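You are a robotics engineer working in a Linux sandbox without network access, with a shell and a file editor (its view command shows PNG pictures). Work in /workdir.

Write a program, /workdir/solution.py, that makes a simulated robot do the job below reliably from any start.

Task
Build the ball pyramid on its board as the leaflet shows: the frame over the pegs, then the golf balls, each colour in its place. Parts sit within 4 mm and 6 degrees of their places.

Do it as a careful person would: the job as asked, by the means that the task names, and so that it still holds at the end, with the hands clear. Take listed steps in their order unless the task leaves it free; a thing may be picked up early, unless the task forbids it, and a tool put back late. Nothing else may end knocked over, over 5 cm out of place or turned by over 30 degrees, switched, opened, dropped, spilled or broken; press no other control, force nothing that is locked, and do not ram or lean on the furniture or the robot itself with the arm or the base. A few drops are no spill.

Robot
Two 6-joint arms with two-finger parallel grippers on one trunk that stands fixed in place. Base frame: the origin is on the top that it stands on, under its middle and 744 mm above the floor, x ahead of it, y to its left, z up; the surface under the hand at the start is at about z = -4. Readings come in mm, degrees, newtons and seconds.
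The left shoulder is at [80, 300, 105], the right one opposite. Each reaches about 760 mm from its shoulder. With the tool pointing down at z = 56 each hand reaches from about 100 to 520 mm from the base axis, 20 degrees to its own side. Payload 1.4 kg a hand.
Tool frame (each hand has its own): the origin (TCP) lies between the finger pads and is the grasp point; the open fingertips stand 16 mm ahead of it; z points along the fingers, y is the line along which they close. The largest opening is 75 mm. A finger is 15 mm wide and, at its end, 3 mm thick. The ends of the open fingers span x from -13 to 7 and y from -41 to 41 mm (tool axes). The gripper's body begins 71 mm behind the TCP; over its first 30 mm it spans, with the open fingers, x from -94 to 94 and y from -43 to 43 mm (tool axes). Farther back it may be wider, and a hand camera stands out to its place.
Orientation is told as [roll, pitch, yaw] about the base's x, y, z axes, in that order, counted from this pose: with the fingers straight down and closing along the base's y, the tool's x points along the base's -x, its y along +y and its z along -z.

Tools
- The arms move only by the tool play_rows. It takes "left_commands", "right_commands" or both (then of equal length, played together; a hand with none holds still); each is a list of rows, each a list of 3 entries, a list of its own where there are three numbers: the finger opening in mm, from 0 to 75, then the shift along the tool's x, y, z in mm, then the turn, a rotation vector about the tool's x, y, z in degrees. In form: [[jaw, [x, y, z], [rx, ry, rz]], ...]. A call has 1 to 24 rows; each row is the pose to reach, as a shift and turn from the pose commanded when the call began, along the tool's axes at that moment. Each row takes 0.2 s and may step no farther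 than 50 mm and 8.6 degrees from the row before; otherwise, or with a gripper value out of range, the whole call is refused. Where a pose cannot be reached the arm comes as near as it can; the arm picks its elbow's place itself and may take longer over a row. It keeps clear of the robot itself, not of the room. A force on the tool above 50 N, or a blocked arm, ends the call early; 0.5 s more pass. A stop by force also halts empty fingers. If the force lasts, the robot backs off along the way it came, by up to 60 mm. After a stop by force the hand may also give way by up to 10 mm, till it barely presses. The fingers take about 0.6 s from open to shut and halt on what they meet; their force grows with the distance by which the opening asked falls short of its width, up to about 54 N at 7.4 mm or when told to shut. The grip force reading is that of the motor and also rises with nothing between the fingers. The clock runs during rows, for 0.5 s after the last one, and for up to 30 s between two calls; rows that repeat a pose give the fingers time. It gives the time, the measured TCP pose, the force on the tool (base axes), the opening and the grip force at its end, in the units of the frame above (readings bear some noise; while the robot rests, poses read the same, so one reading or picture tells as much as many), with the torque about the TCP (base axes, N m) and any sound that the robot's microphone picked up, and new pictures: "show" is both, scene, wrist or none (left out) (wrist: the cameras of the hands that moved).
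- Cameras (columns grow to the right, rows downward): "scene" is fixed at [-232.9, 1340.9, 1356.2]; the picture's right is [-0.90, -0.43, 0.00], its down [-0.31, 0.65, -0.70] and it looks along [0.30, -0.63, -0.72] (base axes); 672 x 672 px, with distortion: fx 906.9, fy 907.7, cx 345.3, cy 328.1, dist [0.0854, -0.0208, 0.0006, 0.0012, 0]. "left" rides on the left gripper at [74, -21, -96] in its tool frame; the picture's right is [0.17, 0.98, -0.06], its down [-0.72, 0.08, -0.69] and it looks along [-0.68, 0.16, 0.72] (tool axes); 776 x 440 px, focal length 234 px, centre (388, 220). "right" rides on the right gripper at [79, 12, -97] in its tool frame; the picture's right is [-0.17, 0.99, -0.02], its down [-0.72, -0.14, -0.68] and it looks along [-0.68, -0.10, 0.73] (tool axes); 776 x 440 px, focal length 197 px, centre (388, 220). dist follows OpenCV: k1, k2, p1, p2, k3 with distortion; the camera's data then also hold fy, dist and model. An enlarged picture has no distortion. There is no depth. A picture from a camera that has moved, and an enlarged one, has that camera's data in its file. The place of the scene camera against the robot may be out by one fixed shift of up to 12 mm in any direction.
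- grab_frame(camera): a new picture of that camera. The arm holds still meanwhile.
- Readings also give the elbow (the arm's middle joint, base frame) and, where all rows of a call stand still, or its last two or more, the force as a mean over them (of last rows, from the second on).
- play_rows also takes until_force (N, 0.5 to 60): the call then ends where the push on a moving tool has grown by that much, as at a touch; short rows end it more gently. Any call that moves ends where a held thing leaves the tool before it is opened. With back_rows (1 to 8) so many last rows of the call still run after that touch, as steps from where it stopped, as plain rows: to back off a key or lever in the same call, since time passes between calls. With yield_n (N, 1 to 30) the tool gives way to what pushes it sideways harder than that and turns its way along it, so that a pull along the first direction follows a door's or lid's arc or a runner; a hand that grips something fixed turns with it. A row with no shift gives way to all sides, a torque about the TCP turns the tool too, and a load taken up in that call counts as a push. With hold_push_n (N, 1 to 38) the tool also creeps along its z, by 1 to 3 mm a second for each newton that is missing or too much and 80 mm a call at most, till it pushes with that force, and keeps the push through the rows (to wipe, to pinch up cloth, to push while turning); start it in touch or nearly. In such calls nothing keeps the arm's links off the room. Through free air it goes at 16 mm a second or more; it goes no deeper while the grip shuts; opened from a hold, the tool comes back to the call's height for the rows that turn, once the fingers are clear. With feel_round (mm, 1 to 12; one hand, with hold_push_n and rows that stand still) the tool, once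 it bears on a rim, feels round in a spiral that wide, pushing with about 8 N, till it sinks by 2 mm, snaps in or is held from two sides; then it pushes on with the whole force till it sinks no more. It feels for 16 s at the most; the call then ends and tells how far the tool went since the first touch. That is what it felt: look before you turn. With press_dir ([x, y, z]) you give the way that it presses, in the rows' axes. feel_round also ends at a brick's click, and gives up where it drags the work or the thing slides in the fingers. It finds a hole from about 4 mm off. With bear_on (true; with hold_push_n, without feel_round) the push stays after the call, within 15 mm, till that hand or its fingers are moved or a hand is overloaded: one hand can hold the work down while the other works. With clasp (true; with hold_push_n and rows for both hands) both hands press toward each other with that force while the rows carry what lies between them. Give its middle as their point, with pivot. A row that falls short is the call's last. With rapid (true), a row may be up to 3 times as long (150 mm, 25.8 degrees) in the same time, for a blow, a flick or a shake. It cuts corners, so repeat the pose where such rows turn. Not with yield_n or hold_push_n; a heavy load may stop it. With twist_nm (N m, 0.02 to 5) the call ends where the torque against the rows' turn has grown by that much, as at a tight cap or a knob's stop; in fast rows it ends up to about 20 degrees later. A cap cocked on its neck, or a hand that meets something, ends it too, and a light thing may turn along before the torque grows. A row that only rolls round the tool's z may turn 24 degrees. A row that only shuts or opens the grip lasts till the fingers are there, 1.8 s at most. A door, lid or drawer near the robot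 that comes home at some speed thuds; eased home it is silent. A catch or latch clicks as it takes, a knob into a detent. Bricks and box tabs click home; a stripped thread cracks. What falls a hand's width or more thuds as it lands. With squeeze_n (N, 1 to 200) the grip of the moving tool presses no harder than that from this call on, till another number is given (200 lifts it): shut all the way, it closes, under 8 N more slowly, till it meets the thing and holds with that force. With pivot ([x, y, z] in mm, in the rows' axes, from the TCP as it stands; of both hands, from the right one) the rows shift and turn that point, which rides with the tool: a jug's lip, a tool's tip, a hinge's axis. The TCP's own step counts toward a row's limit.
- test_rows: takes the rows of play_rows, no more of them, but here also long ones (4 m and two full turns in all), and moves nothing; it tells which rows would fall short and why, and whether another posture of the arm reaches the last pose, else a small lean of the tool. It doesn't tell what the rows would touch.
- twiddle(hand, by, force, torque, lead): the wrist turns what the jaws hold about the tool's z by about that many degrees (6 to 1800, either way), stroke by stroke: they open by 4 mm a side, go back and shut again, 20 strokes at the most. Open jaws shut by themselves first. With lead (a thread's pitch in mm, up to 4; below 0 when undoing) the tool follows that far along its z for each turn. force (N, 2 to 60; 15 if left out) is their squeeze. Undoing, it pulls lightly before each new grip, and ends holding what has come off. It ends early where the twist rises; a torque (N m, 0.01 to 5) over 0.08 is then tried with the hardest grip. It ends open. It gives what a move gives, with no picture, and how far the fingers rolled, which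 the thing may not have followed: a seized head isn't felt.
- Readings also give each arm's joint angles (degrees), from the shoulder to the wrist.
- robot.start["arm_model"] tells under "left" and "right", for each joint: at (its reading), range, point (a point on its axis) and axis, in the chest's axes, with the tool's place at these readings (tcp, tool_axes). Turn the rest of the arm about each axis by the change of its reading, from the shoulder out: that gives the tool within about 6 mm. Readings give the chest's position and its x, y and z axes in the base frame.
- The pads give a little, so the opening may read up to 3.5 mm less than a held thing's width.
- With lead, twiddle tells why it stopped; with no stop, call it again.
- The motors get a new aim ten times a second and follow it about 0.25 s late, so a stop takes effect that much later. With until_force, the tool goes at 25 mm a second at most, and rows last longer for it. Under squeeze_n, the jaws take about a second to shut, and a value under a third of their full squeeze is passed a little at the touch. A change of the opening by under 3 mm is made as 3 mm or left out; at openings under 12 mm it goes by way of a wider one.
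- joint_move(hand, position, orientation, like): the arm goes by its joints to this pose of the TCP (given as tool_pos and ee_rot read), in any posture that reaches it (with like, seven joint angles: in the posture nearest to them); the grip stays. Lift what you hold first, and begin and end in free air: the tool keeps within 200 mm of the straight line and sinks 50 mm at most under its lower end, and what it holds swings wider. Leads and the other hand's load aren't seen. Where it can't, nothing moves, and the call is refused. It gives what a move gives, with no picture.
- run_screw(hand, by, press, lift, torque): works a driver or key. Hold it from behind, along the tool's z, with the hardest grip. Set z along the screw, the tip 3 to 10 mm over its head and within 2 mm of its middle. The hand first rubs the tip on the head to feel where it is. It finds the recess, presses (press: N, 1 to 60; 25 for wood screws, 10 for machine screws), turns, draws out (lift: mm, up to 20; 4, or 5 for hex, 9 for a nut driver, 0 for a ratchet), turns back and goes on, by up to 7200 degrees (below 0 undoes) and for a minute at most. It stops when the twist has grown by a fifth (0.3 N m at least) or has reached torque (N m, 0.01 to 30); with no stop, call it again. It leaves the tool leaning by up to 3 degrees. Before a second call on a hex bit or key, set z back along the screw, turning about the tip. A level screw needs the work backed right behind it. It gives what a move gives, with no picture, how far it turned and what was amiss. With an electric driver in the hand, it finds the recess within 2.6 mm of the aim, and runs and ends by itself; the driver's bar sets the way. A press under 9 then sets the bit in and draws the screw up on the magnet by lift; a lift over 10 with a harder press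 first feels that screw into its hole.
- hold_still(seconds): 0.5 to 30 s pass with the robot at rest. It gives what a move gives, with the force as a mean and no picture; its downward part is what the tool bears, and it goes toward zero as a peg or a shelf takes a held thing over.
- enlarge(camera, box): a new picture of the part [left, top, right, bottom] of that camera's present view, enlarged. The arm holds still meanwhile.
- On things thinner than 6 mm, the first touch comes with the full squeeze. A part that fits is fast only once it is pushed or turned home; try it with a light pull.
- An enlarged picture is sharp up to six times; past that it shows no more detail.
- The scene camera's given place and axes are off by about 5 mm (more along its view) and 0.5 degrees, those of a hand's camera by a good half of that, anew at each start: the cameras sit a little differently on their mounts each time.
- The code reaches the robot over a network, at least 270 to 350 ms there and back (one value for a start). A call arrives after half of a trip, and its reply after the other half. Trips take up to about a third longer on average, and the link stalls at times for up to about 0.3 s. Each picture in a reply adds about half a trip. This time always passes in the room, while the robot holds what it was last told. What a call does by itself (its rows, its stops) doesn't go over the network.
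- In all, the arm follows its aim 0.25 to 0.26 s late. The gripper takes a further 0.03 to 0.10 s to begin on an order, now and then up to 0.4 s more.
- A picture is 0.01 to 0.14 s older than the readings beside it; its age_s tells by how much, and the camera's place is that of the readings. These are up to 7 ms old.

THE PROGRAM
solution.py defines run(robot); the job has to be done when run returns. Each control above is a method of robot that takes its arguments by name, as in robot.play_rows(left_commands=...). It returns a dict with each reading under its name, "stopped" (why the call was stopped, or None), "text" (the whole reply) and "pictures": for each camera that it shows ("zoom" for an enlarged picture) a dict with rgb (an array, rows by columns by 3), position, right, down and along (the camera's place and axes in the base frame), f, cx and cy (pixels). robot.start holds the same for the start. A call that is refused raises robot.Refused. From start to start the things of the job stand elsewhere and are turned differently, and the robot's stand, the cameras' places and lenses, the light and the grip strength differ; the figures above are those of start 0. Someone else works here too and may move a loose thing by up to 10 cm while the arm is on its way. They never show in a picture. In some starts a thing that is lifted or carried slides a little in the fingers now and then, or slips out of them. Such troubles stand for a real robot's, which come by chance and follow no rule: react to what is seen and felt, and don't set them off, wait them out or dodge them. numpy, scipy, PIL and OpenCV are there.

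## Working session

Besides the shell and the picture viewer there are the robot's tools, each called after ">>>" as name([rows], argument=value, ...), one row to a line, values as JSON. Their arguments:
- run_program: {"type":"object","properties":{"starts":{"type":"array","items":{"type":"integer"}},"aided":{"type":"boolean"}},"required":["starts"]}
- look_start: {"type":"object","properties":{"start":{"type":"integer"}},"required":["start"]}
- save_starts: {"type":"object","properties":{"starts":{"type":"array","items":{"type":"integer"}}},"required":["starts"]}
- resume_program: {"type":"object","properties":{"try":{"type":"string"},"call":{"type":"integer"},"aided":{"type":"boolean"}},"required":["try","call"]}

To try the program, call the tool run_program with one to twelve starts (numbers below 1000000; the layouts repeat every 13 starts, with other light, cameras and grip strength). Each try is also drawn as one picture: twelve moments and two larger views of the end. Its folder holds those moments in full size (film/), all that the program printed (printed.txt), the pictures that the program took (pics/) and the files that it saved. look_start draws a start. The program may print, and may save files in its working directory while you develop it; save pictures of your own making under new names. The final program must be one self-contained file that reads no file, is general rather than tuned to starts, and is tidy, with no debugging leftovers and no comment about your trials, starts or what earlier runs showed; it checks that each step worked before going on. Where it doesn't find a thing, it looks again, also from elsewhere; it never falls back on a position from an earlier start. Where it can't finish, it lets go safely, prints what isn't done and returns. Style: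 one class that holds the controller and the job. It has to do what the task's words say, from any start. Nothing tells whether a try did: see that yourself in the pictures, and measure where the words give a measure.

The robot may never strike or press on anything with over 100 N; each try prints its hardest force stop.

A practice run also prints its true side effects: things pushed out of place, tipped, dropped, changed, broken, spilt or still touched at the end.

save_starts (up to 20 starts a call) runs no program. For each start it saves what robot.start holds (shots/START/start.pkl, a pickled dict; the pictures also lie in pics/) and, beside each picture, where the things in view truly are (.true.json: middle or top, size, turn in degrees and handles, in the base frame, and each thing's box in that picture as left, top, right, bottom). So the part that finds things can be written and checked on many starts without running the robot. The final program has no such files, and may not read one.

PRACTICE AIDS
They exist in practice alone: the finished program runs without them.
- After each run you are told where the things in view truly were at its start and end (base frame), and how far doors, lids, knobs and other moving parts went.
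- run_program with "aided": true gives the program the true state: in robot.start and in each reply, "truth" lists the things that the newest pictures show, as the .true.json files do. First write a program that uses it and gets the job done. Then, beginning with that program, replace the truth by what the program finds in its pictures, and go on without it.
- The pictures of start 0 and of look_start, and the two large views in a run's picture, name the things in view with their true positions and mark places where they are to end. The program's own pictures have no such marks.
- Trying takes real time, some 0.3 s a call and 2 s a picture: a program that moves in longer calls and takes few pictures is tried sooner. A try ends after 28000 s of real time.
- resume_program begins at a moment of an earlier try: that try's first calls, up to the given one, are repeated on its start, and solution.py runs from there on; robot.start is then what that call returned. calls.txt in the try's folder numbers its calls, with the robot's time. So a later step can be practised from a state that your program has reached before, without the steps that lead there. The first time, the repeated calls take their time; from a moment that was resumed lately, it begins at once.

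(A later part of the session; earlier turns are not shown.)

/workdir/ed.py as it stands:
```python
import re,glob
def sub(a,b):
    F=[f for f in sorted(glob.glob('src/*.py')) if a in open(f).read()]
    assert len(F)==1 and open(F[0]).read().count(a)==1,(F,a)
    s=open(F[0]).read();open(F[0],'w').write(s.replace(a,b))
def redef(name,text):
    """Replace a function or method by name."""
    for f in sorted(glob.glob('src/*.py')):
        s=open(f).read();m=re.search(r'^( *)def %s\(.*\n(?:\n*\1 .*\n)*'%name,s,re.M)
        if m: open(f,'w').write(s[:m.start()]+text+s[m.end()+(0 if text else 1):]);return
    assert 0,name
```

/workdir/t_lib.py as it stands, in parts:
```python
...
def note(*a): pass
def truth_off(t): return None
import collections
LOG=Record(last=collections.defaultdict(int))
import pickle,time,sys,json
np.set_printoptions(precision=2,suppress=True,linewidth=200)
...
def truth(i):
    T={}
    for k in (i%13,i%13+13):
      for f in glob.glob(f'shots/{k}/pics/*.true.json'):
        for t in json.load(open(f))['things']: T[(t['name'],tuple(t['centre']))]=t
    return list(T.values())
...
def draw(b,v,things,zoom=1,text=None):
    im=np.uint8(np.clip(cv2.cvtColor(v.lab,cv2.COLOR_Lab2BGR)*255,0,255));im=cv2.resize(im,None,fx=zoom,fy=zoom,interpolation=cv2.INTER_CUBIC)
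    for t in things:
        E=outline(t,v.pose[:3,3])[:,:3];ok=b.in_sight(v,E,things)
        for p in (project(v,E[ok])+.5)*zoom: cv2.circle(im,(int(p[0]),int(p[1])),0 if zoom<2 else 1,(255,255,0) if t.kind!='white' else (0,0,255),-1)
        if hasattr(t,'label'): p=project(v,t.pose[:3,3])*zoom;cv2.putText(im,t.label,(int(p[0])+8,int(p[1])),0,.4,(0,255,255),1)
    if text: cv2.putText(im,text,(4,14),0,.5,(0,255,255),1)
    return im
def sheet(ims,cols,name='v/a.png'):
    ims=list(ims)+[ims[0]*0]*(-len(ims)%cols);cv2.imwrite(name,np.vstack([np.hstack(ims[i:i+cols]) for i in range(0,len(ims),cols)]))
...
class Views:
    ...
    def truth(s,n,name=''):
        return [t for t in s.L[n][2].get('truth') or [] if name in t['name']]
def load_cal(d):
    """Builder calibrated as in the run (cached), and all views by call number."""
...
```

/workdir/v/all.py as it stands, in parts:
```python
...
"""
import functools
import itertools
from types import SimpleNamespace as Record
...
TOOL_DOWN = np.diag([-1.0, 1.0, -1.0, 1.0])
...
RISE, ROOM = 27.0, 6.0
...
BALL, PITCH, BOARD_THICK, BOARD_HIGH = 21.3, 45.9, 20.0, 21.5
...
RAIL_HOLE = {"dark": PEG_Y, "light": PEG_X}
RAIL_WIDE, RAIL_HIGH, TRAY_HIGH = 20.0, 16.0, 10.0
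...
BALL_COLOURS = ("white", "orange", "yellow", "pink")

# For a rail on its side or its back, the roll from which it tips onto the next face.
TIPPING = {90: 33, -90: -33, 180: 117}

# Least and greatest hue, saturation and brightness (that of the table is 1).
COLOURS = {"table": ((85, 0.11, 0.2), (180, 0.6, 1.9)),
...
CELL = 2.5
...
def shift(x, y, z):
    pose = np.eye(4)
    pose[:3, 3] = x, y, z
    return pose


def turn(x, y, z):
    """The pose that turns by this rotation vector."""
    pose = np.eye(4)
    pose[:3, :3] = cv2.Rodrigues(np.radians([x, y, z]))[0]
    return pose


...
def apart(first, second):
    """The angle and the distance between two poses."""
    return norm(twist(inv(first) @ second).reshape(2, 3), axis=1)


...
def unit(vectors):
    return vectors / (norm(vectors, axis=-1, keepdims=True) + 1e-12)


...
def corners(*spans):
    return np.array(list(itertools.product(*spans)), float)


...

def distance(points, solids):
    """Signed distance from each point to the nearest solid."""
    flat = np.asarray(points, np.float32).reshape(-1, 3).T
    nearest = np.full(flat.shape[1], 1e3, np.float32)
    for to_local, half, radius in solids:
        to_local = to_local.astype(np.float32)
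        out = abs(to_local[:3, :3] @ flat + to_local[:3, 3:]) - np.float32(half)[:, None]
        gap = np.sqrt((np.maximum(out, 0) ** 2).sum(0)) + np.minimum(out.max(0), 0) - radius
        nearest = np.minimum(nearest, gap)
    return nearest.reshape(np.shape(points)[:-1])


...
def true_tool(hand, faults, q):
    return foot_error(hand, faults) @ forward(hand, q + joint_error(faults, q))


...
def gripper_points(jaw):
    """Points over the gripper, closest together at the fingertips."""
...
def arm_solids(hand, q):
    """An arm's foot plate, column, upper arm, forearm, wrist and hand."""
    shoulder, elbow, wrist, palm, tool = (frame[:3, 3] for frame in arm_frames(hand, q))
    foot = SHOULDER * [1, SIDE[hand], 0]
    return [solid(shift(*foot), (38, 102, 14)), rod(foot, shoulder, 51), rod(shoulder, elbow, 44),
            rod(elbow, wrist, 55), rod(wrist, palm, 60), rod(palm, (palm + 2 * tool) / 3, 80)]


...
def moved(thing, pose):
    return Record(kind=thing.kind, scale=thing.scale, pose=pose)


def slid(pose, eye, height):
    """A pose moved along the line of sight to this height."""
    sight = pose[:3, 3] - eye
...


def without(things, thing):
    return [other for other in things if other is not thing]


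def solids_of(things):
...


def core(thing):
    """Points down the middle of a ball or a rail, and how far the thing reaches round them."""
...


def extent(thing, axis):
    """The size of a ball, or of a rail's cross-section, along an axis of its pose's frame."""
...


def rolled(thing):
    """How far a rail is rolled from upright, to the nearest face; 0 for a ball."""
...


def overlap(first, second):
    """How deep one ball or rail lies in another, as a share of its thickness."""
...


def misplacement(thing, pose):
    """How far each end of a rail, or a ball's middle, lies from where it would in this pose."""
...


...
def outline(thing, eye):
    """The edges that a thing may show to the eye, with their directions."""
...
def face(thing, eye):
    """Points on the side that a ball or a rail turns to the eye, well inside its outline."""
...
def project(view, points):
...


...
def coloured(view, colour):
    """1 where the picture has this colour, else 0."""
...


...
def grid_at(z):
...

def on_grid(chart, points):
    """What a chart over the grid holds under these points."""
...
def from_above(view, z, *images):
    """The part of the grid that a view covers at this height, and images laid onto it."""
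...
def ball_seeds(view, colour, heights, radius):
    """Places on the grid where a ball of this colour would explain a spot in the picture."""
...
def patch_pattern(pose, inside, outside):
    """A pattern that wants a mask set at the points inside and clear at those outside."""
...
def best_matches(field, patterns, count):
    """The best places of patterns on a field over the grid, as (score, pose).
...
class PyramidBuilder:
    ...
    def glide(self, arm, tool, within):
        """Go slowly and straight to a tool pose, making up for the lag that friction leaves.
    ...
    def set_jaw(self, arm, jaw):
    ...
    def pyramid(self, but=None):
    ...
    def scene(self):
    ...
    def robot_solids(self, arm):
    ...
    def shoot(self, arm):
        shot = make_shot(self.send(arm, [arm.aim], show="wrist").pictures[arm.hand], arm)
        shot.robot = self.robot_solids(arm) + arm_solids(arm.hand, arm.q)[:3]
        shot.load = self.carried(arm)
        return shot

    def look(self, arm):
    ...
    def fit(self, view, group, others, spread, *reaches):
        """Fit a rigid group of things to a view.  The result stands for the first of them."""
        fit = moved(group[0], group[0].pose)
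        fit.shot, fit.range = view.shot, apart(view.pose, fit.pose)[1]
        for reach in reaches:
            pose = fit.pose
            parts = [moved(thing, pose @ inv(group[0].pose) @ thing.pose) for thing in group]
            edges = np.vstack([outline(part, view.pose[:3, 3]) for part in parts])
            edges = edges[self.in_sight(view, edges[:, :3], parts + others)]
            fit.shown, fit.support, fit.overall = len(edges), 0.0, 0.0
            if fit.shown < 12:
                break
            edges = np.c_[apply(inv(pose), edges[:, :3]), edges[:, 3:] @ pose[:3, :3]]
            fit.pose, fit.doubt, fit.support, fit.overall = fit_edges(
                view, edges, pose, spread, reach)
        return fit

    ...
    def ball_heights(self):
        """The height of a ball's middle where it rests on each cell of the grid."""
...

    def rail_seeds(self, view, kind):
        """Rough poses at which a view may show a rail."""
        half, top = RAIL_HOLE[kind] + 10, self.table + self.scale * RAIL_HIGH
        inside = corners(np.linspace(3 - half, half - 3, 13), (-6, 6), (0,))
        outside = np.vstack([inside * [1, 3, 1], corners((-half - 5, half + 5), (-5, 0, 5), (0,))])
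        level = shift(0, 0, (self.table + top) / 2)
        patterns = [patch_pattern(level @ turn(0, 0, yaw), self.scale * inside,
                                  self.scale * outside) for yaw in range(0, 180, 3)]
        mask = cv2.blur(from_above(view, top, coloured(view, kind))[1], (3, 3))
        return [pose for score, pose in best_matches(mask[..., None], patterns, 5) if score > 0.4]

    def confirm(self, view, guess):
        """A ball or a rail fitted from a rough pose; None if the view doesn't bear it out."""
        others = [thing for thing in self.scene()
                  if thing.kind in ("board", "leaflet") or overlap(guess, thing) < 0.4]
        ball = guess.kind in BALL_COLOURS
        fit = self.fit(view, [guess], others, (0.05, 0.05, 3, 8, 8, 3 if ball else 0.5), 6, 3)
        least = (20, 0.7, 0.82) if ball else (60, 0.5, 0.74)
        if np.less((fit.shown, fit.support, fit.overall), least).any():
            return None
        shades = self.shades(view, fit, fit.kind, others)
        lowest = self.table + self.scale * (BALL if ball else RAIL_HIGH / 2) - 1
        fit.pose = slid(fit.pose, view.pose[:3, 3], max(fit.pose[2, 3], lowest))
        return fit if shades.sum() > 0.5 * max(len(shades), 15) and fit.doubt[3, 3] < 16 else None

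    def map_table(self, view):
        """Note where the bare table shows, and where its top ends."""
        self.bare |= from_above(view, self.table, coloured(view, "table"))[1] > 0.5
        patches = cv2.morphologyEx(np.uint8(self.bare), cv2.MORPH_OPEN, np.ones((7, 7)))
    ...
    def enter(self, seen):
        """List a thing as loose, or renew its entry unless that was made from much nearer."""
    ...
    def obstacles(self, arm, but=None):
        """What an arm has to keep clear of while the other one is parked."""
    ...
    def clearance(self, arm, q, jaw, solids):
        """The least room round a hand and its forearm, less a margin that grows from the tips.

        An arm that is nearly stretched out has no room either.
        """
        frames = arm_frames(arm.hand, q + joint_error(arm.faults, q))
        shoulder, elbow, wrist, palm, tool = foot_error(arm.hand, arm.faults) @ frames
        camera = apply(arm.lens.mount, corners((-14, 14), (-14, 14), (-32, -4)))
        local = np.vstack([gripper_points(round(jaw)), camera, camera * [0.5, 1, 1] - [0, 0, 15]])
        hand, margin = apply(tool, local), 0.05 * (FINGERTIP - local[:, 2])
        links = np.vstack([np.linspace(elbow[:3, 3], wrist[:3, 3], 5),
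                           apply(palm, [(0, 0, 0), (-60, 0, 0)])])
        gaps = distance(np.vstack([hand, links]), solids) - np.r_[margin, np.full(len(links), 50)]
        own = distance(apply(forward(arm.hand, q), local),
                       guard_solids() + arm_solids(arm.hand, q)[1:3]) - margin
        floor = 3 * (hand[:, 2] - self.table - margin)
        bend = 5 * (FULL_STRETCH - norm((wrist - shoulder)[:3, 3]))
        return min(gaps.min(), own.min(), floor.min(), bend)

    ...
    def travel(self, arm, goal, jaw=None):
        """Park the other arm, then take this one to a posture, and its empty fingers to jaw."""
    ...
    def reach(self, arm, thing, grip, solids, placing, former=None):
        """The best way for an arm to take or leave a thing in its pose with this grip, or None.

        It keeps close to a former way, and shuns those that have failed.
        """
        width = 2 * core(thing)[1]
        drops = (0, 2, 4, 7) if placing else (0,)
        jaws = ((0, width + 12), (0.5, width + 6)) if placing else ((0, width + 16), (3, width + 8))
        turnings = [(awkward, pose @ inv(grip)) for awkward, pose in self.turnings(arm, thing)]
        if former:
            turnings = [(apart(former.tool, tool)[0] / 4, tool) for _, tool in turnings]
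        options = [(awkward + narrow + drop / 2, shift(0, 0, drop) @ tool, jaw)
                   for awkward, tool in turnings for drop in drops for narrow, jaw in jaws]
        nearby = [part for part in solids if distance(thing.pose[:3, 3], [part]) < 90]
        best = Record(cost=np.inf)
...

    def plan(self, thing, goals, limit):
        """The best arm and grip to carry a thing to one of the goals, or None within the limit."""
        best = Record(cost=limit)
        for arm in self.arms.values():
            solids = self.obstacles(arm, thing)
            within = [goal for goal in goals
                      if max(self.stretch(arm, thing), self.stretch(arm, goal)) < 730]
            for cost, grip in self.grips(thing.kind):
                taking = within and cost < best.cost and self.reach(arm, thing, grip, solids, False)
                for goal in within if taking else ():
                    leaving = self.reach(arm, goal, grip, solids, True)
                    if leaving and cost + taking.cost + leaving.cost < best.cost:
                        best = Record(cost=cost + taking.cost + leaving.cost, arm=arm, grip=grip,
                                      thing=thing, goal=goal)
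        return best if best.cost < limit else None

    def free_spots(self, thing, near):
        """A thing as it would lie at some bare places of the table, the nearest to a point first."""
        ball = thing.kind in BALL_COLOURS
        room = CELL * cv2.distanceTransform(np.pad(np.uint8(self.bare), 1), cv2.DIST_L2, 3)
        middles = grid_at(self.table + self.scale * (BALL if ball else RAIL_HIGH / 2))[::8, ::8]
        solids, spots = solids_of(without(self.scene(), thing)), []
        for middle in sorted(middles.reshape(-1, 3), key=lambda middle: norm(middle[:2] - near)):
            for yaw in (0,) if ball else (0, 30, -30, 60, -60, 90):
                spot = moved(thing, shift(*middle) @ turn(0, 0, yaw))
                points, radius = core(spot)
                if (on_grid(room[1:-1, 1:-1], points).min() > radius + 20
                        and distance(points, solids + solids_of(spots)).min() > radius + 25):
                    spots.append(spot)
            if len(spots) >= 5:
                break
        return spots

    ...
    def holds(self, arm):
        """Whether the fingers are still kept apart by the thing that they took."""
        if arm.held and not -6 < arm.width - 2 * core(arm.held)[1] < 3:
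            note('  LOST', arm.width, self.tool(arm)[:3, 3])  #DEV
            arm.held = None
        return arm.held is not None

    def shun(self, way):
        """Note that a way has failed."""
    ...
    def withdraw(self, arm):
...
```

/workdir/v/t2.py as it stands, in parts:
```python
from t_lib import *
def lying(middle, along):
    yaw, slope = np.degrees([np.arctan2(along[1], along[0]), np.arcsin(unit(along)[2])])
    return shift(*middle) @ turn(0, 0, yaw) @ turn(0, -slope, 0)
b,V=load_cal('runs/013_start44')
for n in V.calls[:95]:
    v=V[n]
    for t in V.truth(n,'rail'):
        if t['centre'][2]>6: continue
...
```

View /workdir/v/a.png

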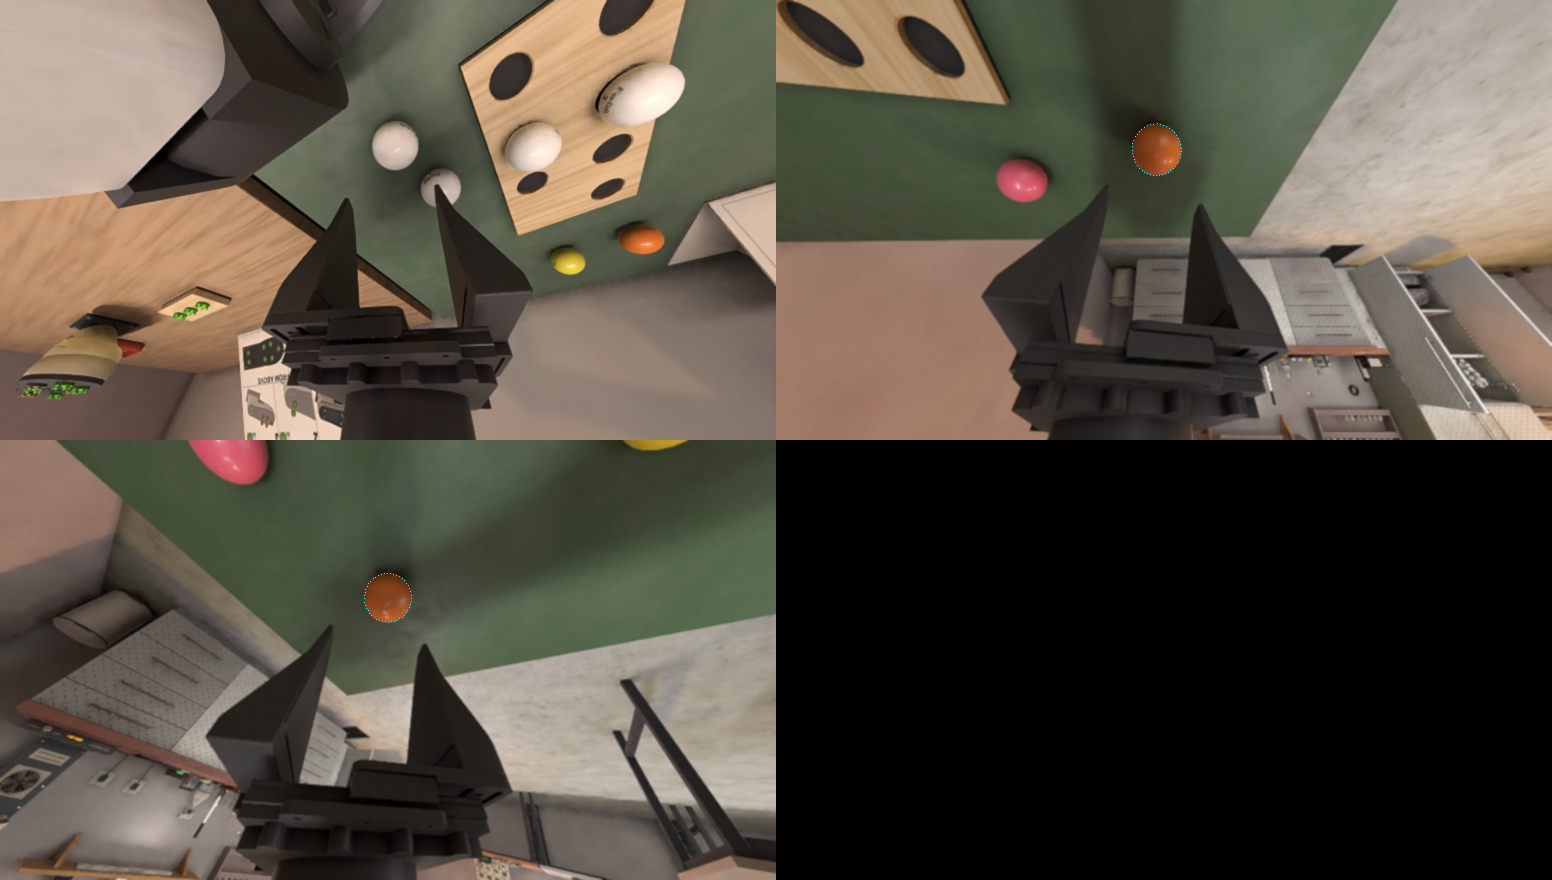

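```bash
cd /workdir && cp -r src v/src_pre_e6 && cat > v/e6.py <<'EOF'
from ed import *
sub('''def distance(points, solids):''','''def thinned(solids, by):
    return [(to_local, half, radius - by) for to_local, half, radius in solids]


def distance(points, solids):''')
sub('''def without(things, thing):''','''def lying(middle, along):
    """The pose whose x axis has this direction and whose y axis is level."""
    yaw, slope = np.degrees([np.arctan2(along[1], along[0]), np.arcsin(unit(along)[2])])
    return shift(*middle) @ turn(0, 0, yaw) @ turn(0, -slope, 0)


def without(things, thing):''')
sub('''# For a rail on its side or its back, the roll from which it tips onto the next face.
TIPPING = {90: 33, -90: -33, 180: 117}''','''# The rolls at which a rail is laid down, by the roll it had: from these it tips towards upright.
TIPPING = {0: (0,), 90: (33, -33), 180: (117, -117)}''')
sub('''shot.robot = self.robot_solids(arm) + arm_solids(arm.hand, arm.q)[:3]''','''shot.robot = self.robot_solids(arm) + thinned(arm_solids(arm.hand, arm.q)[1:3], 18)''')
sub('''        fit.shot, fit.range = view.shot, apart(view.pose, fit.pose)[1]
''','''        fit.shot, fit.range = view.shot, apart(view.pose, fit.pose)[1]
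        spread = np.take(spread, (0, 2, 1, 3, 5, 4)) if rolled(fit) % 180 else spread
''')
redef('rail_seeds','''    def rail_seeds(self, view, kind, mask, raised=0):
        """Rough guesses at the rails that a mask shows, were they this high above the table."""
        half, top = RAIL_HOLE[kind] + 10, self.table + raised + self.scale * RAIL_HIGH
        inside = corners(np.linspace(3 - half, half - 3, 13), (-6, 6), (0,))
        outside = np.vstack([inside * [1, 3, 1], corners((-half - 5, half + 5), (-5, 0, 5), (0,))])
        level = shift(0, 0, top - self.scale * RAIL_HIGH / 2)
        patterns = [patch_pattern(level @ turn(0, 0, yaw), self.scale * inside,
                                  self.scale * outside) for yaw in range(0, 180, 3)]
        field = cv2.blur(from_above(view, top, mask)[1], (3, 3))[..., None]
        return [self.thing(kind, pose)
                for score, pose in best_matches(field, patterns, 5) if score > 0.35]

    def stray_seeds(self, view, kind):
        """Rough fits of unlisted rails that may lie on any face, raised or aslant."""
        eye, (_, saturation, brightness) = view.pose[:3, 3], cv2.split(view.hsv)
        unlike_board = 2.6 - (5 * saturation if kind == "light" else 1.7 * brightness)
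        mask = coloured(view, kind) * np.clip(unlike_board, 0, 1)
        for rail in self.scene():
            if rail.kind == kind:
                known = cv2.convexHull(np.int32(project(view, outline(rail, eye)[:, :3])))
                cv2.fillConvexPoly(mask, known, 0)
        fits = []
        for seed in sum((self.rail_seeds(view, kind, mask, up) for up in (0, 20, 40)), []):
            middle, along = seed.pose[:3, 3], seed.pose[:3, 0]
            for slant, roll in corners((0, 0.15, -0.15, 0.3, -0.3), (0, 90)):
                pose = lying(middle, along + slant * unit(eye - middle)) @ turn(roll, 0, 0)
                fits.append(self.fit(view, [moved(seed, pose)], [], ASLANT, 8, 3))
        return sorted(fits, key=lambda fit: -fit.overall * min(fit.shown, 150))[:4]

    def flat(self, rail, eye):
        """A rail put flat on the table, where it shows in the same place to the eye."""
        level = lying(rail.pose[:3, 3], rail.pose[:3, 0] * [1, 1, 0]) @ turn(rolled(rail), 0, 0)
        return moved(rail, slid(level, eye, self.table + extent(moved(rail, level), 2) / 2))

    def raised(self, thing):
        return thing.pose[2, 3] - extent(thing, 2) / 2 > self.table + 3

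    def variants(self, thing, eye):
        """A thing as it is listed and, if it is a rail, on its other faces and on the table."""
        if thing.kind in BALL_COLOURS:
            return [thing]
        rails = [moved(thing, thing.pose @ turn(roll, 0, 0)) for roll in (0, 90, 180, -90)]
        return [self.flat(rail, eye) for rail in rails] + rails * self.raised(thing).item()
''')
redef('confirm','''    def confirm(self, view, guess):
        """A ball or a rail fitted from a rough pose; None if the view doesn't bear it out."""
        others = [thing for thing in self.scene()
                  if thing.kind in ("board", "leaflet") or overlap(guess, thing) < 0.4]
        if guess.kind in BALL_COLOURS:
            spread, least = (0.05, 0.05, 3, 8, 8, 3), (20, 0.7, 0.82)
        else:
            spread, least = ASLANT if self.raised(guess) else FLAT, (60, 0.5, 0.74)
        fit = self.fit(view, [guess], others, spread, 6, 3)
        if np.less((fit.shown, fit.support, fit.overall), least).any():
            return None
        shades = self.shades(view, fit, fit.kind, others)
        lowest = self.table + extent(fit, 2) / 2 - 1
        fit.pose = slid(fit.pose, view.pose[:3, 3], max(fit.pose[2, 3], lowest))
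        fit.merit = fit.overall + fit.support / 3 - 0.05 * bool(rolled(fit) or self.raised(fit))
        return fit if shades.sum() > 0.5 * max(len(shades), 15) and fit.doubt[3, 3] < 16 else None
''')
sub('''rails * self.raised(thing).item()''','''(rails if self.raised(thing) else [])''')
sub('''# Least and greatest hue,''','''# How far a guess at a rail may be off, about and along its axes.
FLAT, ASLANT = (0.05, 0.05, 3, 8, 8, 0.5), (6, 4, 3, 10, 8, 8)

# Least and greatest hue,''')
redef('observe','''    def missing(self):
        """The kinds of which fewer are listed as loose than are still needed."""
        needed = collections.Counter(step.kind for step in self.steps if not step.done)
        return needed - collections.Counter(thing.kind for thing in self.loose)

    def observe(self, view):
        """Bring the table's map and the loose things up to date with a view."""
        self.map_table(view)
        self.loose = [thing for thing in self.loose if self.shades(
            view, thing, "table", without(self.scene(), thing)).sum() < 25]
        for thing in sorted(self.loose, key=lambda thing: -thing.pose[2, 3]):
            self.consider(view, self.variants(thing, view.pose[:3, 3]), thing)
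        seeds, heights = [], self.ball_heights()
        for kind in BALL_COLOURS:
            seeds += [self.thing(kind, shift(*middle))
                      for middle in ball_seeds(view, kind, heights, self.scale * BALL)]
        for kind in sorted({step.kind for step in self.steps if not step.done} & set(RAIL_HOLE)):
            seeds += self.rail_seeds(view, kind, coloured(view, kind))
        for seed in seeds:
            if not any(overlap(seed, thing) > 0.4 and getattr(thing, "shot", view.shot) is view.shot
                       for thing in self.scene()):
                self.consider(view, [seed])

    def scrutinise(self, view):
        """Observe a view, and look in it for missing rails however they lie."""
        self.observe(view)
        for kind in sorted(self.missing().keys() & RAIL_HOLE.keys()):
            variants = [self.variants(fit, view.pose[:3, 3]) for fit in self.stray_seeds(view, kind)]
            self.consider(view, sum(variants, []))

    def consider(self, view, guesses, listed=None):
        """Enter the guess that a view bears out best, if it lies loose on the table."""
        fits = [self.confirm(view, guess)
                for guess in guesses if on_grid(self.top, guess.pose[:3, 3])]
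        seen = max(filter(None, fits), key=lambda fit: fit.merit, default=None)
        if seen and not any(overlap(seen, part) > 0.4 for part in self.pyramid()):
            self.enter(seen, listed)
''')
redef('enter','''    def enter(self, seen, listed=None):
        """List a thing as loose, or renew its entry unless that was made from much nearer."""
        same = [thing for thing in self.loose if thing is listed or overlap(seen, thing) > 0.4]
        if not same:
            self.loose.append(seen)
        elif seen.range < max(min(thing.range for thing in same), 300):
            vars(listed or same[0]).update(vars(seen))
            for double in without(same, listed or same[0]):
                self.loose = without(self.loose, double)
''')
sub('import functools\n','import collections\nimport functools\n')

redef('grips','''    def grips(self, thing):
        """The poses in the tool's frame in which a thing may be held, with their drawbacks.

        An upright rail is held deep and with one end under the camera; an overturned one by the
        upper half of its middle, so that it can be tipped.
        """
        if thing.kind in BALL_COLOURS:
            return [(0, shift(0, 0, 6) @ TOOL_DOWN)]
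        roll, grips = rolled(thing), []
        tips, handiest = (1, 0) if roll else (3.5 - self.scale * RAIL_HIGH / 2, 28)
        for lean, along in corners((-25, -12, 0, 12, 25, 38), (-25, 0, 15, 28, 42)):
            up = tips + (gripper_points(0) @ turn(0, -lean, 0)[2, :3]).max()
            tool = shift(-along * self.scale, 0, up) @ turn(0, -lean, 0) @ TOOL_DOWN
            grips += [((abs(lean + 3) + abs(along - handiest)) / 12, inv(tool) @ turn(side, 0, 0))
                      for side in {roll, -roll % 360}]
        return sorted(grips, key=lambda grip: grip[0])
''')
sub('self.grips(thing.kind)','self.grips(thing)')
sub('width = 2 * core(thing)[1]\n','width = extent(moved(thing, grip), 1)\n')
sub('''        floor = 3 * (hand[:, 2] - self.table - margin)
''','''        floor = np.r_[3 * (hand[:, 2] - self.table - margin), links[:, 2] - self.table - 50]
''')
redef('free_spots','''    def free_spots(self, thing, near, count):
        """A thing as it would be let go at bare places of the table, the nearest to a point first."""
        room = CELL * cv2.distanceTransform(np.pad(np.uint8(self.bare), 1), cv2.DIST_L2, 3)
        middles = grid_at(self.table + extent(thing, 2) / 2)[::8, ::8].reshape(-1, 3)
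        solids, spots = solids_of(without(self.scene(), thing)), []
        for middle in sorted(middles, key=lambda middle: norm(middle[:2] - near)):
            for yaw in (0, 30, -30, 60, -60, 90) if thing.kind in RAIL_HOLE else (0,):
                spot = moved(thing, shift(*middle) @ turn(0, 0, yaw))
                points, radius = core(spot)
                if (on_grid(room[1:-1, 1:-1], points).min() > radius + 20
                        and distance(points, solids + solids_of(spots)).min() > radius + 25):
                    spots.append(spot)
            if len(spots) >= count:
                break
        spots = [moved(spot, spot.pose @ turn(roll, 0, 0))
                 for spot in spots for roll in TIPPING[abs(rolled(thing))]]
        for spot in spots:
            spot.pose[2, 3] = self.table + extent(spot, 2) / 2
        return spots
''')
EOF
./py v/e6.py
```

```text
(no output)
```

```bash
cd /workdir && cat > v/e7.py <<'EOF'
from ed import *
redef('enter','''    def enter(self, seen, listed=None):
        """List a thing as loose, or renew its entry unless that was made from much nearer."""
        same = [thing for thing in self.loose if thing is listed or overlap(seen, thing) > 0.4]
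        if not same:
            self.loose.append(seen)
        elif seen.range < max(min(thing.range for thing in same), 300):
            entry, *doubles = sorted(same, key=lambda thing: thing is not listed)
            vars(entry).update(vars(seen))
            self.loose = functools.reduce(without, doubles, self.loose)
''')
sub('''    def plan(self, thing, goals, limit):''','''    def way(self, arm, thing, grip, former=None):
        """A way to take a thing or to leave the held one; failing that, one that may graze."""
        solids, placing = self.obstacles(arm, thing), arm.held is not None
        return (self.reach(arm, thing, grip, solids, placing, former)
                or self.reach(arm, thing, grip, thinned(solids, 2), placing, former))

    def plan(self, thing, goals, limit):''')
sub('arm.width - 2 * core(arm.held)[1] < 3','arm.width - extent(arm.held, 1) < 3')
redef('pick','''    def hover(self, arm, target, grip, look):
        """Go over a target, and again until a look no longer moves it.  Returns the way or None."""
        way = None
        for looks in range(4):
            way = self.way(arm, target(), grip(), way)
            if not way or looks and abs(way.hover - arm.aim).max() < 9:
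                return way
            if looks == 3 or not (self.travel(arm, way.hover, way.jaw) and look()):
                return self.shun(way)

    def spot(self, arm, thing):
        """Look for a listed thing from close by, and strike it off if it isn't there."""
        view = self.look(arm)
        was = thing.pose  #DEV
        self.observe(view)
        note('  hover', thing.kind, 'seen', thing.shot is view.shot, thing.pose[:3, 3], rolled(thing), 'moved', (thing.pose - was)[:3, 3], 'sup %.2f' % thing.support, thing.shown, 'truth', truth_off(thing))  #DEV
        if thing.shot is not view.shot:
            self.loose = without(self.loose, thing)
        return thing.shot is view.shot

    def pick(self, arm, thing, grip):
        """Look at a thing from close by, grip it and lift it."""
        way = self.hover(arm, lambda: thing, lambda: grip, lambda: self.spot(arm, thing))
        if not way:
            return False
        arm.jaw = way.jaw
        if self.glide(arm, shift(0, 0, RISE) @ way.tool, 3) < 12:
            fit = self.fit(self.look(arm), [thing], without(self.scene(), thing),
                           (0.05, 0.05, 0.3, 2, 2, 1), 8, 4)
            note('  rise', (fit.pose - thing.pose)[:3, 3], 'sup %.2f %.2f' % (fit.support, fit.overall), fit.shown)  #DEV
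            tool = fit.pose @ inv(thing.pose) @ way.tool
            if fit.overall > 0.6 and self.glide(arm, tool, 3) < 6:
                self.set_jaw(arm, 0)
                arm.held = moved(thing, grip)
                note('  width', arm.width, round(extent(arm.held, 1), 1), (self.tool(arm) - tool)[:3, 3])  #DEV
                if self.holds(arm):
                    self.loose = without(self.loose, thing)
                else:
                    self.set_jaw(arm, way.jaw)
        self.withdraw(arm)
        return self.holds(arm) or self.shun(way)
''')
EOF
echo
```

```text
(no output)
```

```bash
cd /workdir && cat > v/t4.py <<'EOF'
# how well held rails fit: overall/support for the right and wrong swings
from t_lib import *
import re
def guesses(b,v,kind,roll=0):
    arm=b.arms[v.hand];T=true_tool(v.hand,arm.faults,v.q);R=[]
    for lean in range(-42,43,7):
      for along in (-25,-10,3,15,28,42):
        up=3.5-b.scale*8+(gripper_points(0)@turn(0,-lean,0)[2,:3]).max()
        g=inv(shift(-along*b.scale,0,up)@turn(0,-lean,0)@TOOL_DOWN)@turn(roll,0,0)
        f=b.fit(v,[b.thing(kind,T@g)],[],(0.1,3,0.5,8,1,2),10,3);f.l=(lean,along);f.h=inv(T)@f.pose;R.append(f)
    return sorted(R,key=lambda f:-f.overall-f.support/3)
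ims=[]
for s in (40,41,44,46,47):
    b,V=load_cal(f'runs/013_start{s}');kind=None
    for line in open(f'runs/013_start{s}/notes.txt'):
        m=re.match(r"\[(\d+) .*STEP \('(\w+)'",line)
        if m: kind=m[2]
        m=re.match(r"\[(\d+) .*(  load|placed False)",line)
        if m and kind in RAIL_HOLE and not (s==44 and 276<int(m[1])):
            n=int(m[1]);v=V[n];t=time.time();R=guesses(b,v,kind);f=R[0]
            far=[g for g in R if norm(misplacement(g,f.pose),axis=1).max()>6][0]
            print(s,n,kind,'best %.2f %.2f'%(f.overall,f.support),f.shown,'tilt %.1f'%np.degrees(np.arcsin(f.pose[2,0])),f.h[:3,3],'n',sum(norm(misplacement(g,f.pose),axis=1).max()<3 for g in R),'| other %.2f %.2f'%(far.overall,far.support),far.shown,misplacement(far,f.pose)[:,2],'truth',[(t['tilt'],(t['centre']-f.pose[:3,3]).round(1)) for t in V.truth(n,kind) if t['centre'][2]>40],'%.1fs'%(time.time()-t))
            if s==40 and n>110: ims.append(draw(b,v,[f]))
sheet(ims,2)
EOF
./py v/t4.py
```

```text
40 66 dark best 0.89 0.87 104 tilt -0.5 [-26.84   0.89  18.28] n 3 | other 0.75 0.72 103 [ 0.28 11.3 ] truth [(1, array([-1.2, -1.2,  0.3]))] 1.3s
40 70 dark best 0.90 0.86 105 tilt 0.3 [-26.52   0.74  18.12] n 2 | other 0.58 0.52 101 [-9.47 43.68] truth [(1, array([-1.6, -0.8,  0.1]))] 1.3s
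40 73 dark best 0.82 0.77 107 tilt 1.7 [-24.78  -1.21  15.42] n 2 | other 0.81 0.79 108 [-0.19 -7.24] truth [(1, array([ 0.1,  1.3, -2.4]))] 1.2s
40 95 dark best 0.91 0.86 110 tilt -0.0 [-21.85  -0.26  19.33] n 2 | other 0.86 0.82 113 [-0.57 -6.09] truth [(1, array([-1.3, -0.3, -1.2]))] 1.2s
40 98 dark best 0.89 0.85 109 tilt -0.5 [-21.62  -0.7   20.15] n 4 | other 0.84 0.79 108 [0.5  6.78] truth [(1, array([-1.1,  0.3, -0.6]))] 1.2s
40 114 dark best 0.92 0.88 101 tilt -17.2 [-38.84  -1.64  32.23] n 2 | other 0.81 0.80 100 [0.27 9.75] truth [(17, array([-1. ,  0.5,  0.9]))] 1.2s
40 117 dark best 0.93 0.92 102 tilt -12.8 [-38.27   0.06  30.19] n 1 | other 0.75 0.73 99 [ 0.66 21.28] truth [(13, array([ 0.3,  0.1, -0.3])), (9, array([   5.3, -171.9,  -51.3]))] 1.2s
41 56 dark best 0.86 0.82 111 tilt 1.0 [-26.59  -1.21   8.89] n 3 | other 0.80 0.78 95 [ 1.15 12.75] truth [(1, array([-0.4,  1.7, -3. ]))] 1.2s
41 59 dark best 0.90 0.88 111 tilt 1.2 [-26.45  -0.58   9.54] n 1 | other 0.81 0.75 94 [ 1.07 13.41] truth [(0, array([-0.8,  1.4, -2.1]))] 1.3s
41 75 dark best 0.90 0.88 113 tilt 0.4 [-27.17  -0.94  13.38] n 2 | other 0.88 0.86 112 [0.77 9.39] truth [(0, array([ 0.1,  2.1, -0.4]))] 1.3s
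41 79 dark best 0.88 0.87 112 tilt 0.7 [-27.79   0.39  11.08] n 1 | other 0.80 0.77 112 [0.57 9.19] truth [(0, array([-0.9,  0.4, -2.8]))] 1.3s
41 98 light best 0.96 0.92 106 tilt 0.0 [-29.8    0.7   13.74] n 2 | other 0.94 0.92 95 [-0.06  7.61] truth [(0, array([-0.1,  1.6, -0.6]))] 1.3s
41 102 light best 0.98 0.96 86 tilt 3.7 [-28.94   0.12   7.82] n 1 | other 0.96 0.95 111 [ -0.13 -10.52] truth [(0, array([-0.9,  2.4, -6.8]))] 1.3s
41 105 light best 0.91 0.89 95 tilt 1.7 [-29.12   0.32   9.89] n 1 | other 0.92 0.82 107 [ 0.19 -7.69] truth [(1, array([-0.9,  1.2, -4.3]))] 1.5s
41 127 light best 0.93 0.89 105 tilt -0.1 [-29.96   0.81  11.3 ] n 1 | other 0.90 0.72 87 [ 0.03 12.33] truth [(0, array([ 0. ,  0.2, -1. ]))] 1.2s
41 130 light best 0.99 0.97 105 tilt 0.1 [-29.42   0.53  11.4 ] n 1 | other 0.97 0.95 88 [0.15 8.7 ] truth [(0, array([-0.2,  0.8, -1. ]))] 1.2s
41 146 light best 0.89 0.86 65 tilt 13.9 [-27.32  -0.45  -5.06] n 1 | other 0.86 0.83 84 [  4.25 -26.5 ] truth [(0, array([ -0.4,   0.4, -17.7]))] 1.2s
41 149 light best 0.97 0.95 88 tilt 3.0 [-27.86  -0.57   7.37] n 1 | other 0.95 0.94 107 [-0.29 -8.08] truth [(0, array([ 0.5,  1.6, -4.9]))] 1.2s
41 152 light best 0.93 0.90 83 tilt 1.9 [-27.89  -0.52   5.86] n 1 | other 0.89 0.87 65 [-4.01 27.32] truth [(1, array([ 1. ,  1.2, -6.8]))] 1.2s
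41 175 light best 0.80 0.79 106 tilt 0.8 [-12.64   0.41  24.31] n 2 | other 0.66 0.51 99 [ 0.75 -1.03] truth [(1, array([-0.1,  1.7, -2.1]))] 1.2s
41 178 light best 0.79 0.77 107 tilt 0.3 [-13.18   0.25  25.23] n 1 | other 0.69 0.58 115 [ -0.12 -12.92] truth [(1, array([-1. ,  3.4, -1.5]))] 1.2s
44 60 dark best 0.92 0.89 109 tilt -0.7 [-30.    -0.87  12.61] n 2 | other 0.82 0.81 111 [-0.75 -6.7 ] truth [(0, array([-0.7,  0. ,  1.3]))] 1.2s
44 64 dark best 0.88 0.85 107 tilt -0.4 [-30.21  -0.34  10.59] n 2 | other 0.81 0.79 107 [-0.84 -8.6 ] truth [(0, array([-1.1, -0.7, -0.5]))] 1.3s
44 79 dark best 0.90 0.85 107 tilt -0.3 [-29.76  -1.3   12.34] n 2 | other 0.82 0.76 111 [ -0.72 -10.32] truth [(0, array([-0.7, -0.7,  0. ]))] 1.3s
44 82 dark best 0.85 0.84 111 tilt -1.2 [-29.25  -0.39  13.84] n 1 | other 0.83 0.81 108 [0.93 6.23] truth [(0, array([-0.7, -1.4,  1.9]))] 1.3s
44 172 light best 0.86 0.84 84 tilt 1.4 [23.27  0.95 13.93] n 2 | other 0.77 0.75 82 [12.42 -0.18] truth [(1, array([-0.6, -1.7,  1.5]))] 1.4s
44 176 light best 0.89 0.88 84 tilt -0.1 [22.79  0.3  14.36] n 1 | other 0.83 0.81 88 [ 2.72 -3.87] truth [(1, array([-1. , -2.3,  2.4]))] 1.3s
44 179 light best 0.94 0.89 83 tilt 2.9 [22.96  0.56 15.17] n 1 | other 0.81 0.81 81 [11.72 -1.61] truth [(2, array([-0.8, -2.3,  1.6]))] 1.3s
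44 201 light best 0.75 0.70 85 tilt 7.4 [-30.29   0.15   3.21] n 1 | other 0.75 0.69 68 [-8.34 15.82] truth [(0, array([-1.7, -1.9, -8.6]))] 1.2s
44 205 light best 0.95 0.93 96 tilt -0.3 [-29.62   0.04  12.24] n 1 | other 0.82 0.75 108 [  0.51 -14.42] truth [(0, array([-0.6, -0.6,  0.4]))] 1.3s
44 207 light best 0.94 0.92 96 tilt -0.3 [-29.92   0.05  11.75] n 2 | other 0.86 0.84 103 [-0.75 -9.81] truth [(1, array([-1. , -1.1,  0.1]))] 1.3s
44 274 light best 0.75 0.69 93 tilt -1.8 [-32.21   0.65  43.44] n 1 | other 0.65 0.59 101 [0.89 2.27] truth [(179, array([ -4. , -19.6,   1.1]))] 1.2s
44 276 light best 0.71 0.67 91 tilt -1.0 [-32.78   0.62  44.43] n 1 | other 0.67 0.62 102 [0.02 1.55] truth [(179, array([ -4. , -20.5,   1. ]))] 1.2s
46 103 dark best 0.92 0.89 103 tilt 0.4 [-28.99  -0.85   6.15] n 2 | other 0.89 0.87 104 [-1.07 -9.08] truth [(1, array([ 1.3, -2.8, -3.4]))] 1.2s
46 106 dark best 0.89 0.86 104 tilt 1.4 [-29.46  -0.31   5.96] n 1 | other 0.85 0.83 105 [-1.08 -8.87] truth [(1, array([ 0.9, -2.6, -4. ]))] 1.2s
46 121 dark best 0.92 0.90 95 tilt -2.1 [-20.3    0.27   6.53] n 2 | other 0.89 0.81 91 [-1.34  8.18] truth [(0, array([ 0.4, -3.6, -0.4]))] 1.2s
46 123 dark best 0.90 0.85 92 tilt 0.5 [-20.09  -0.09   2.95] n 1 | other 0.84 0.82 96 [-1.34 -7.25] truth [(1, array([ 0.3, -3.5, -3.9]))] 1.3s
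46 142 light best 0.87 0.85 91 tilt -0.1 [-30.13   1.19  10.78] n 1 | other 0.83 0.80 101 [-0.47 -8.5 ] truth [(1, array([-0.1, -4. , -0.3]))] 1.4s
46 146 light best 0.89 0.87 90 tilt 1.2 [-30.46   0.14   7.54] n 1 | other 0.83 0.83 96 [-0.68 -8.11] truth [(1, array([ 0. , -3.3, -4.2]))] 1.3s
46 161 light best 0.86 0.81 87 tilt 1.2 [-30.87   0.78   6.27] n 1 | other 0.81 0.69 83 [0.47 6.54] truth [(1, array([ 0.1, -3.7, -3.3]))] 1.3s
46 163 light best 0.90 0.84 86 tilt 1.2 [-30.7    0.58   6.05] n 1 | other 0.86 0.79 83 [0.53 6.21] truth [(0, array([-0.8, -4.3, -3.2]))] 1.3s
47 60 dark best 0.84 0.76 102 tilt -0.2 [-25.93  -0.67  18.16] n 3 | other 0.59 0.58 128 [-68.82  43.2 ] truth [(0, array([ 0.1, -1.9,  0.2]))] 1.5s
47 62 dark best 0.91 0.86 100 tilt -0.0 [-25.85  -0.59  17.62] n 3 | other 0.59 0.55 95 [-8.27 40.27] truth [(0, array([-0.2, -2. , -0.4]))] 1.3s
47 77 dark best 0.85 0.83 102 tilt -1.6 [-29.78  -1.91  14.04] n 1 | other 0.83 0.77 99 [0.62 5.73] truth [(0, array([ 1.9, -0.5,  2.4]))] 1.3s
47 81 dark best 0.89 0.87 99 tilt -2.3 [-30.3   -0.49  14.89] n 1 | other 0.78 0.70 95 [-0.47 24.12] truth [(0, array([ 0.7, -1.3,  3.6]))] 1.3s
47 101 light best 0.84 0.82 82 tilt 3.6 [-30.5    0.8    4.47] n 1 | other 0.81 0.68 86 [ -0.56 -10.46] truth [(0, array([ 0.9, -2.4, -5.6]))] 1.2s
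47 104 light best 0.86 0.80 84 tilt 2.4 [-30.49   1.31   6.91] n 1 | other 0.83 0.67 86 [-0.51 -6.79] truth [(0, array([ 0.8, -2.1, -3.3]))] 1.2s
47 119 light best 0.81 0.75 83 tilt 2.0 [-30.32   1.74   6.11] n 1 | other 0.77 0.66 87 [ -1.84 -12.64] truth [(0, array([ 1.8, -2.5, -4.6]))] 1.2s
47 122 light best 0.84 0.74 88 tilt -1.1 [-29.96  -0.95  12.6 ] n 1 | other 0.80 0.74 83 [ 0.73 11.2 ] truth [(0, array([-0.7, -2.4,  2.3]))] 1.2s
```

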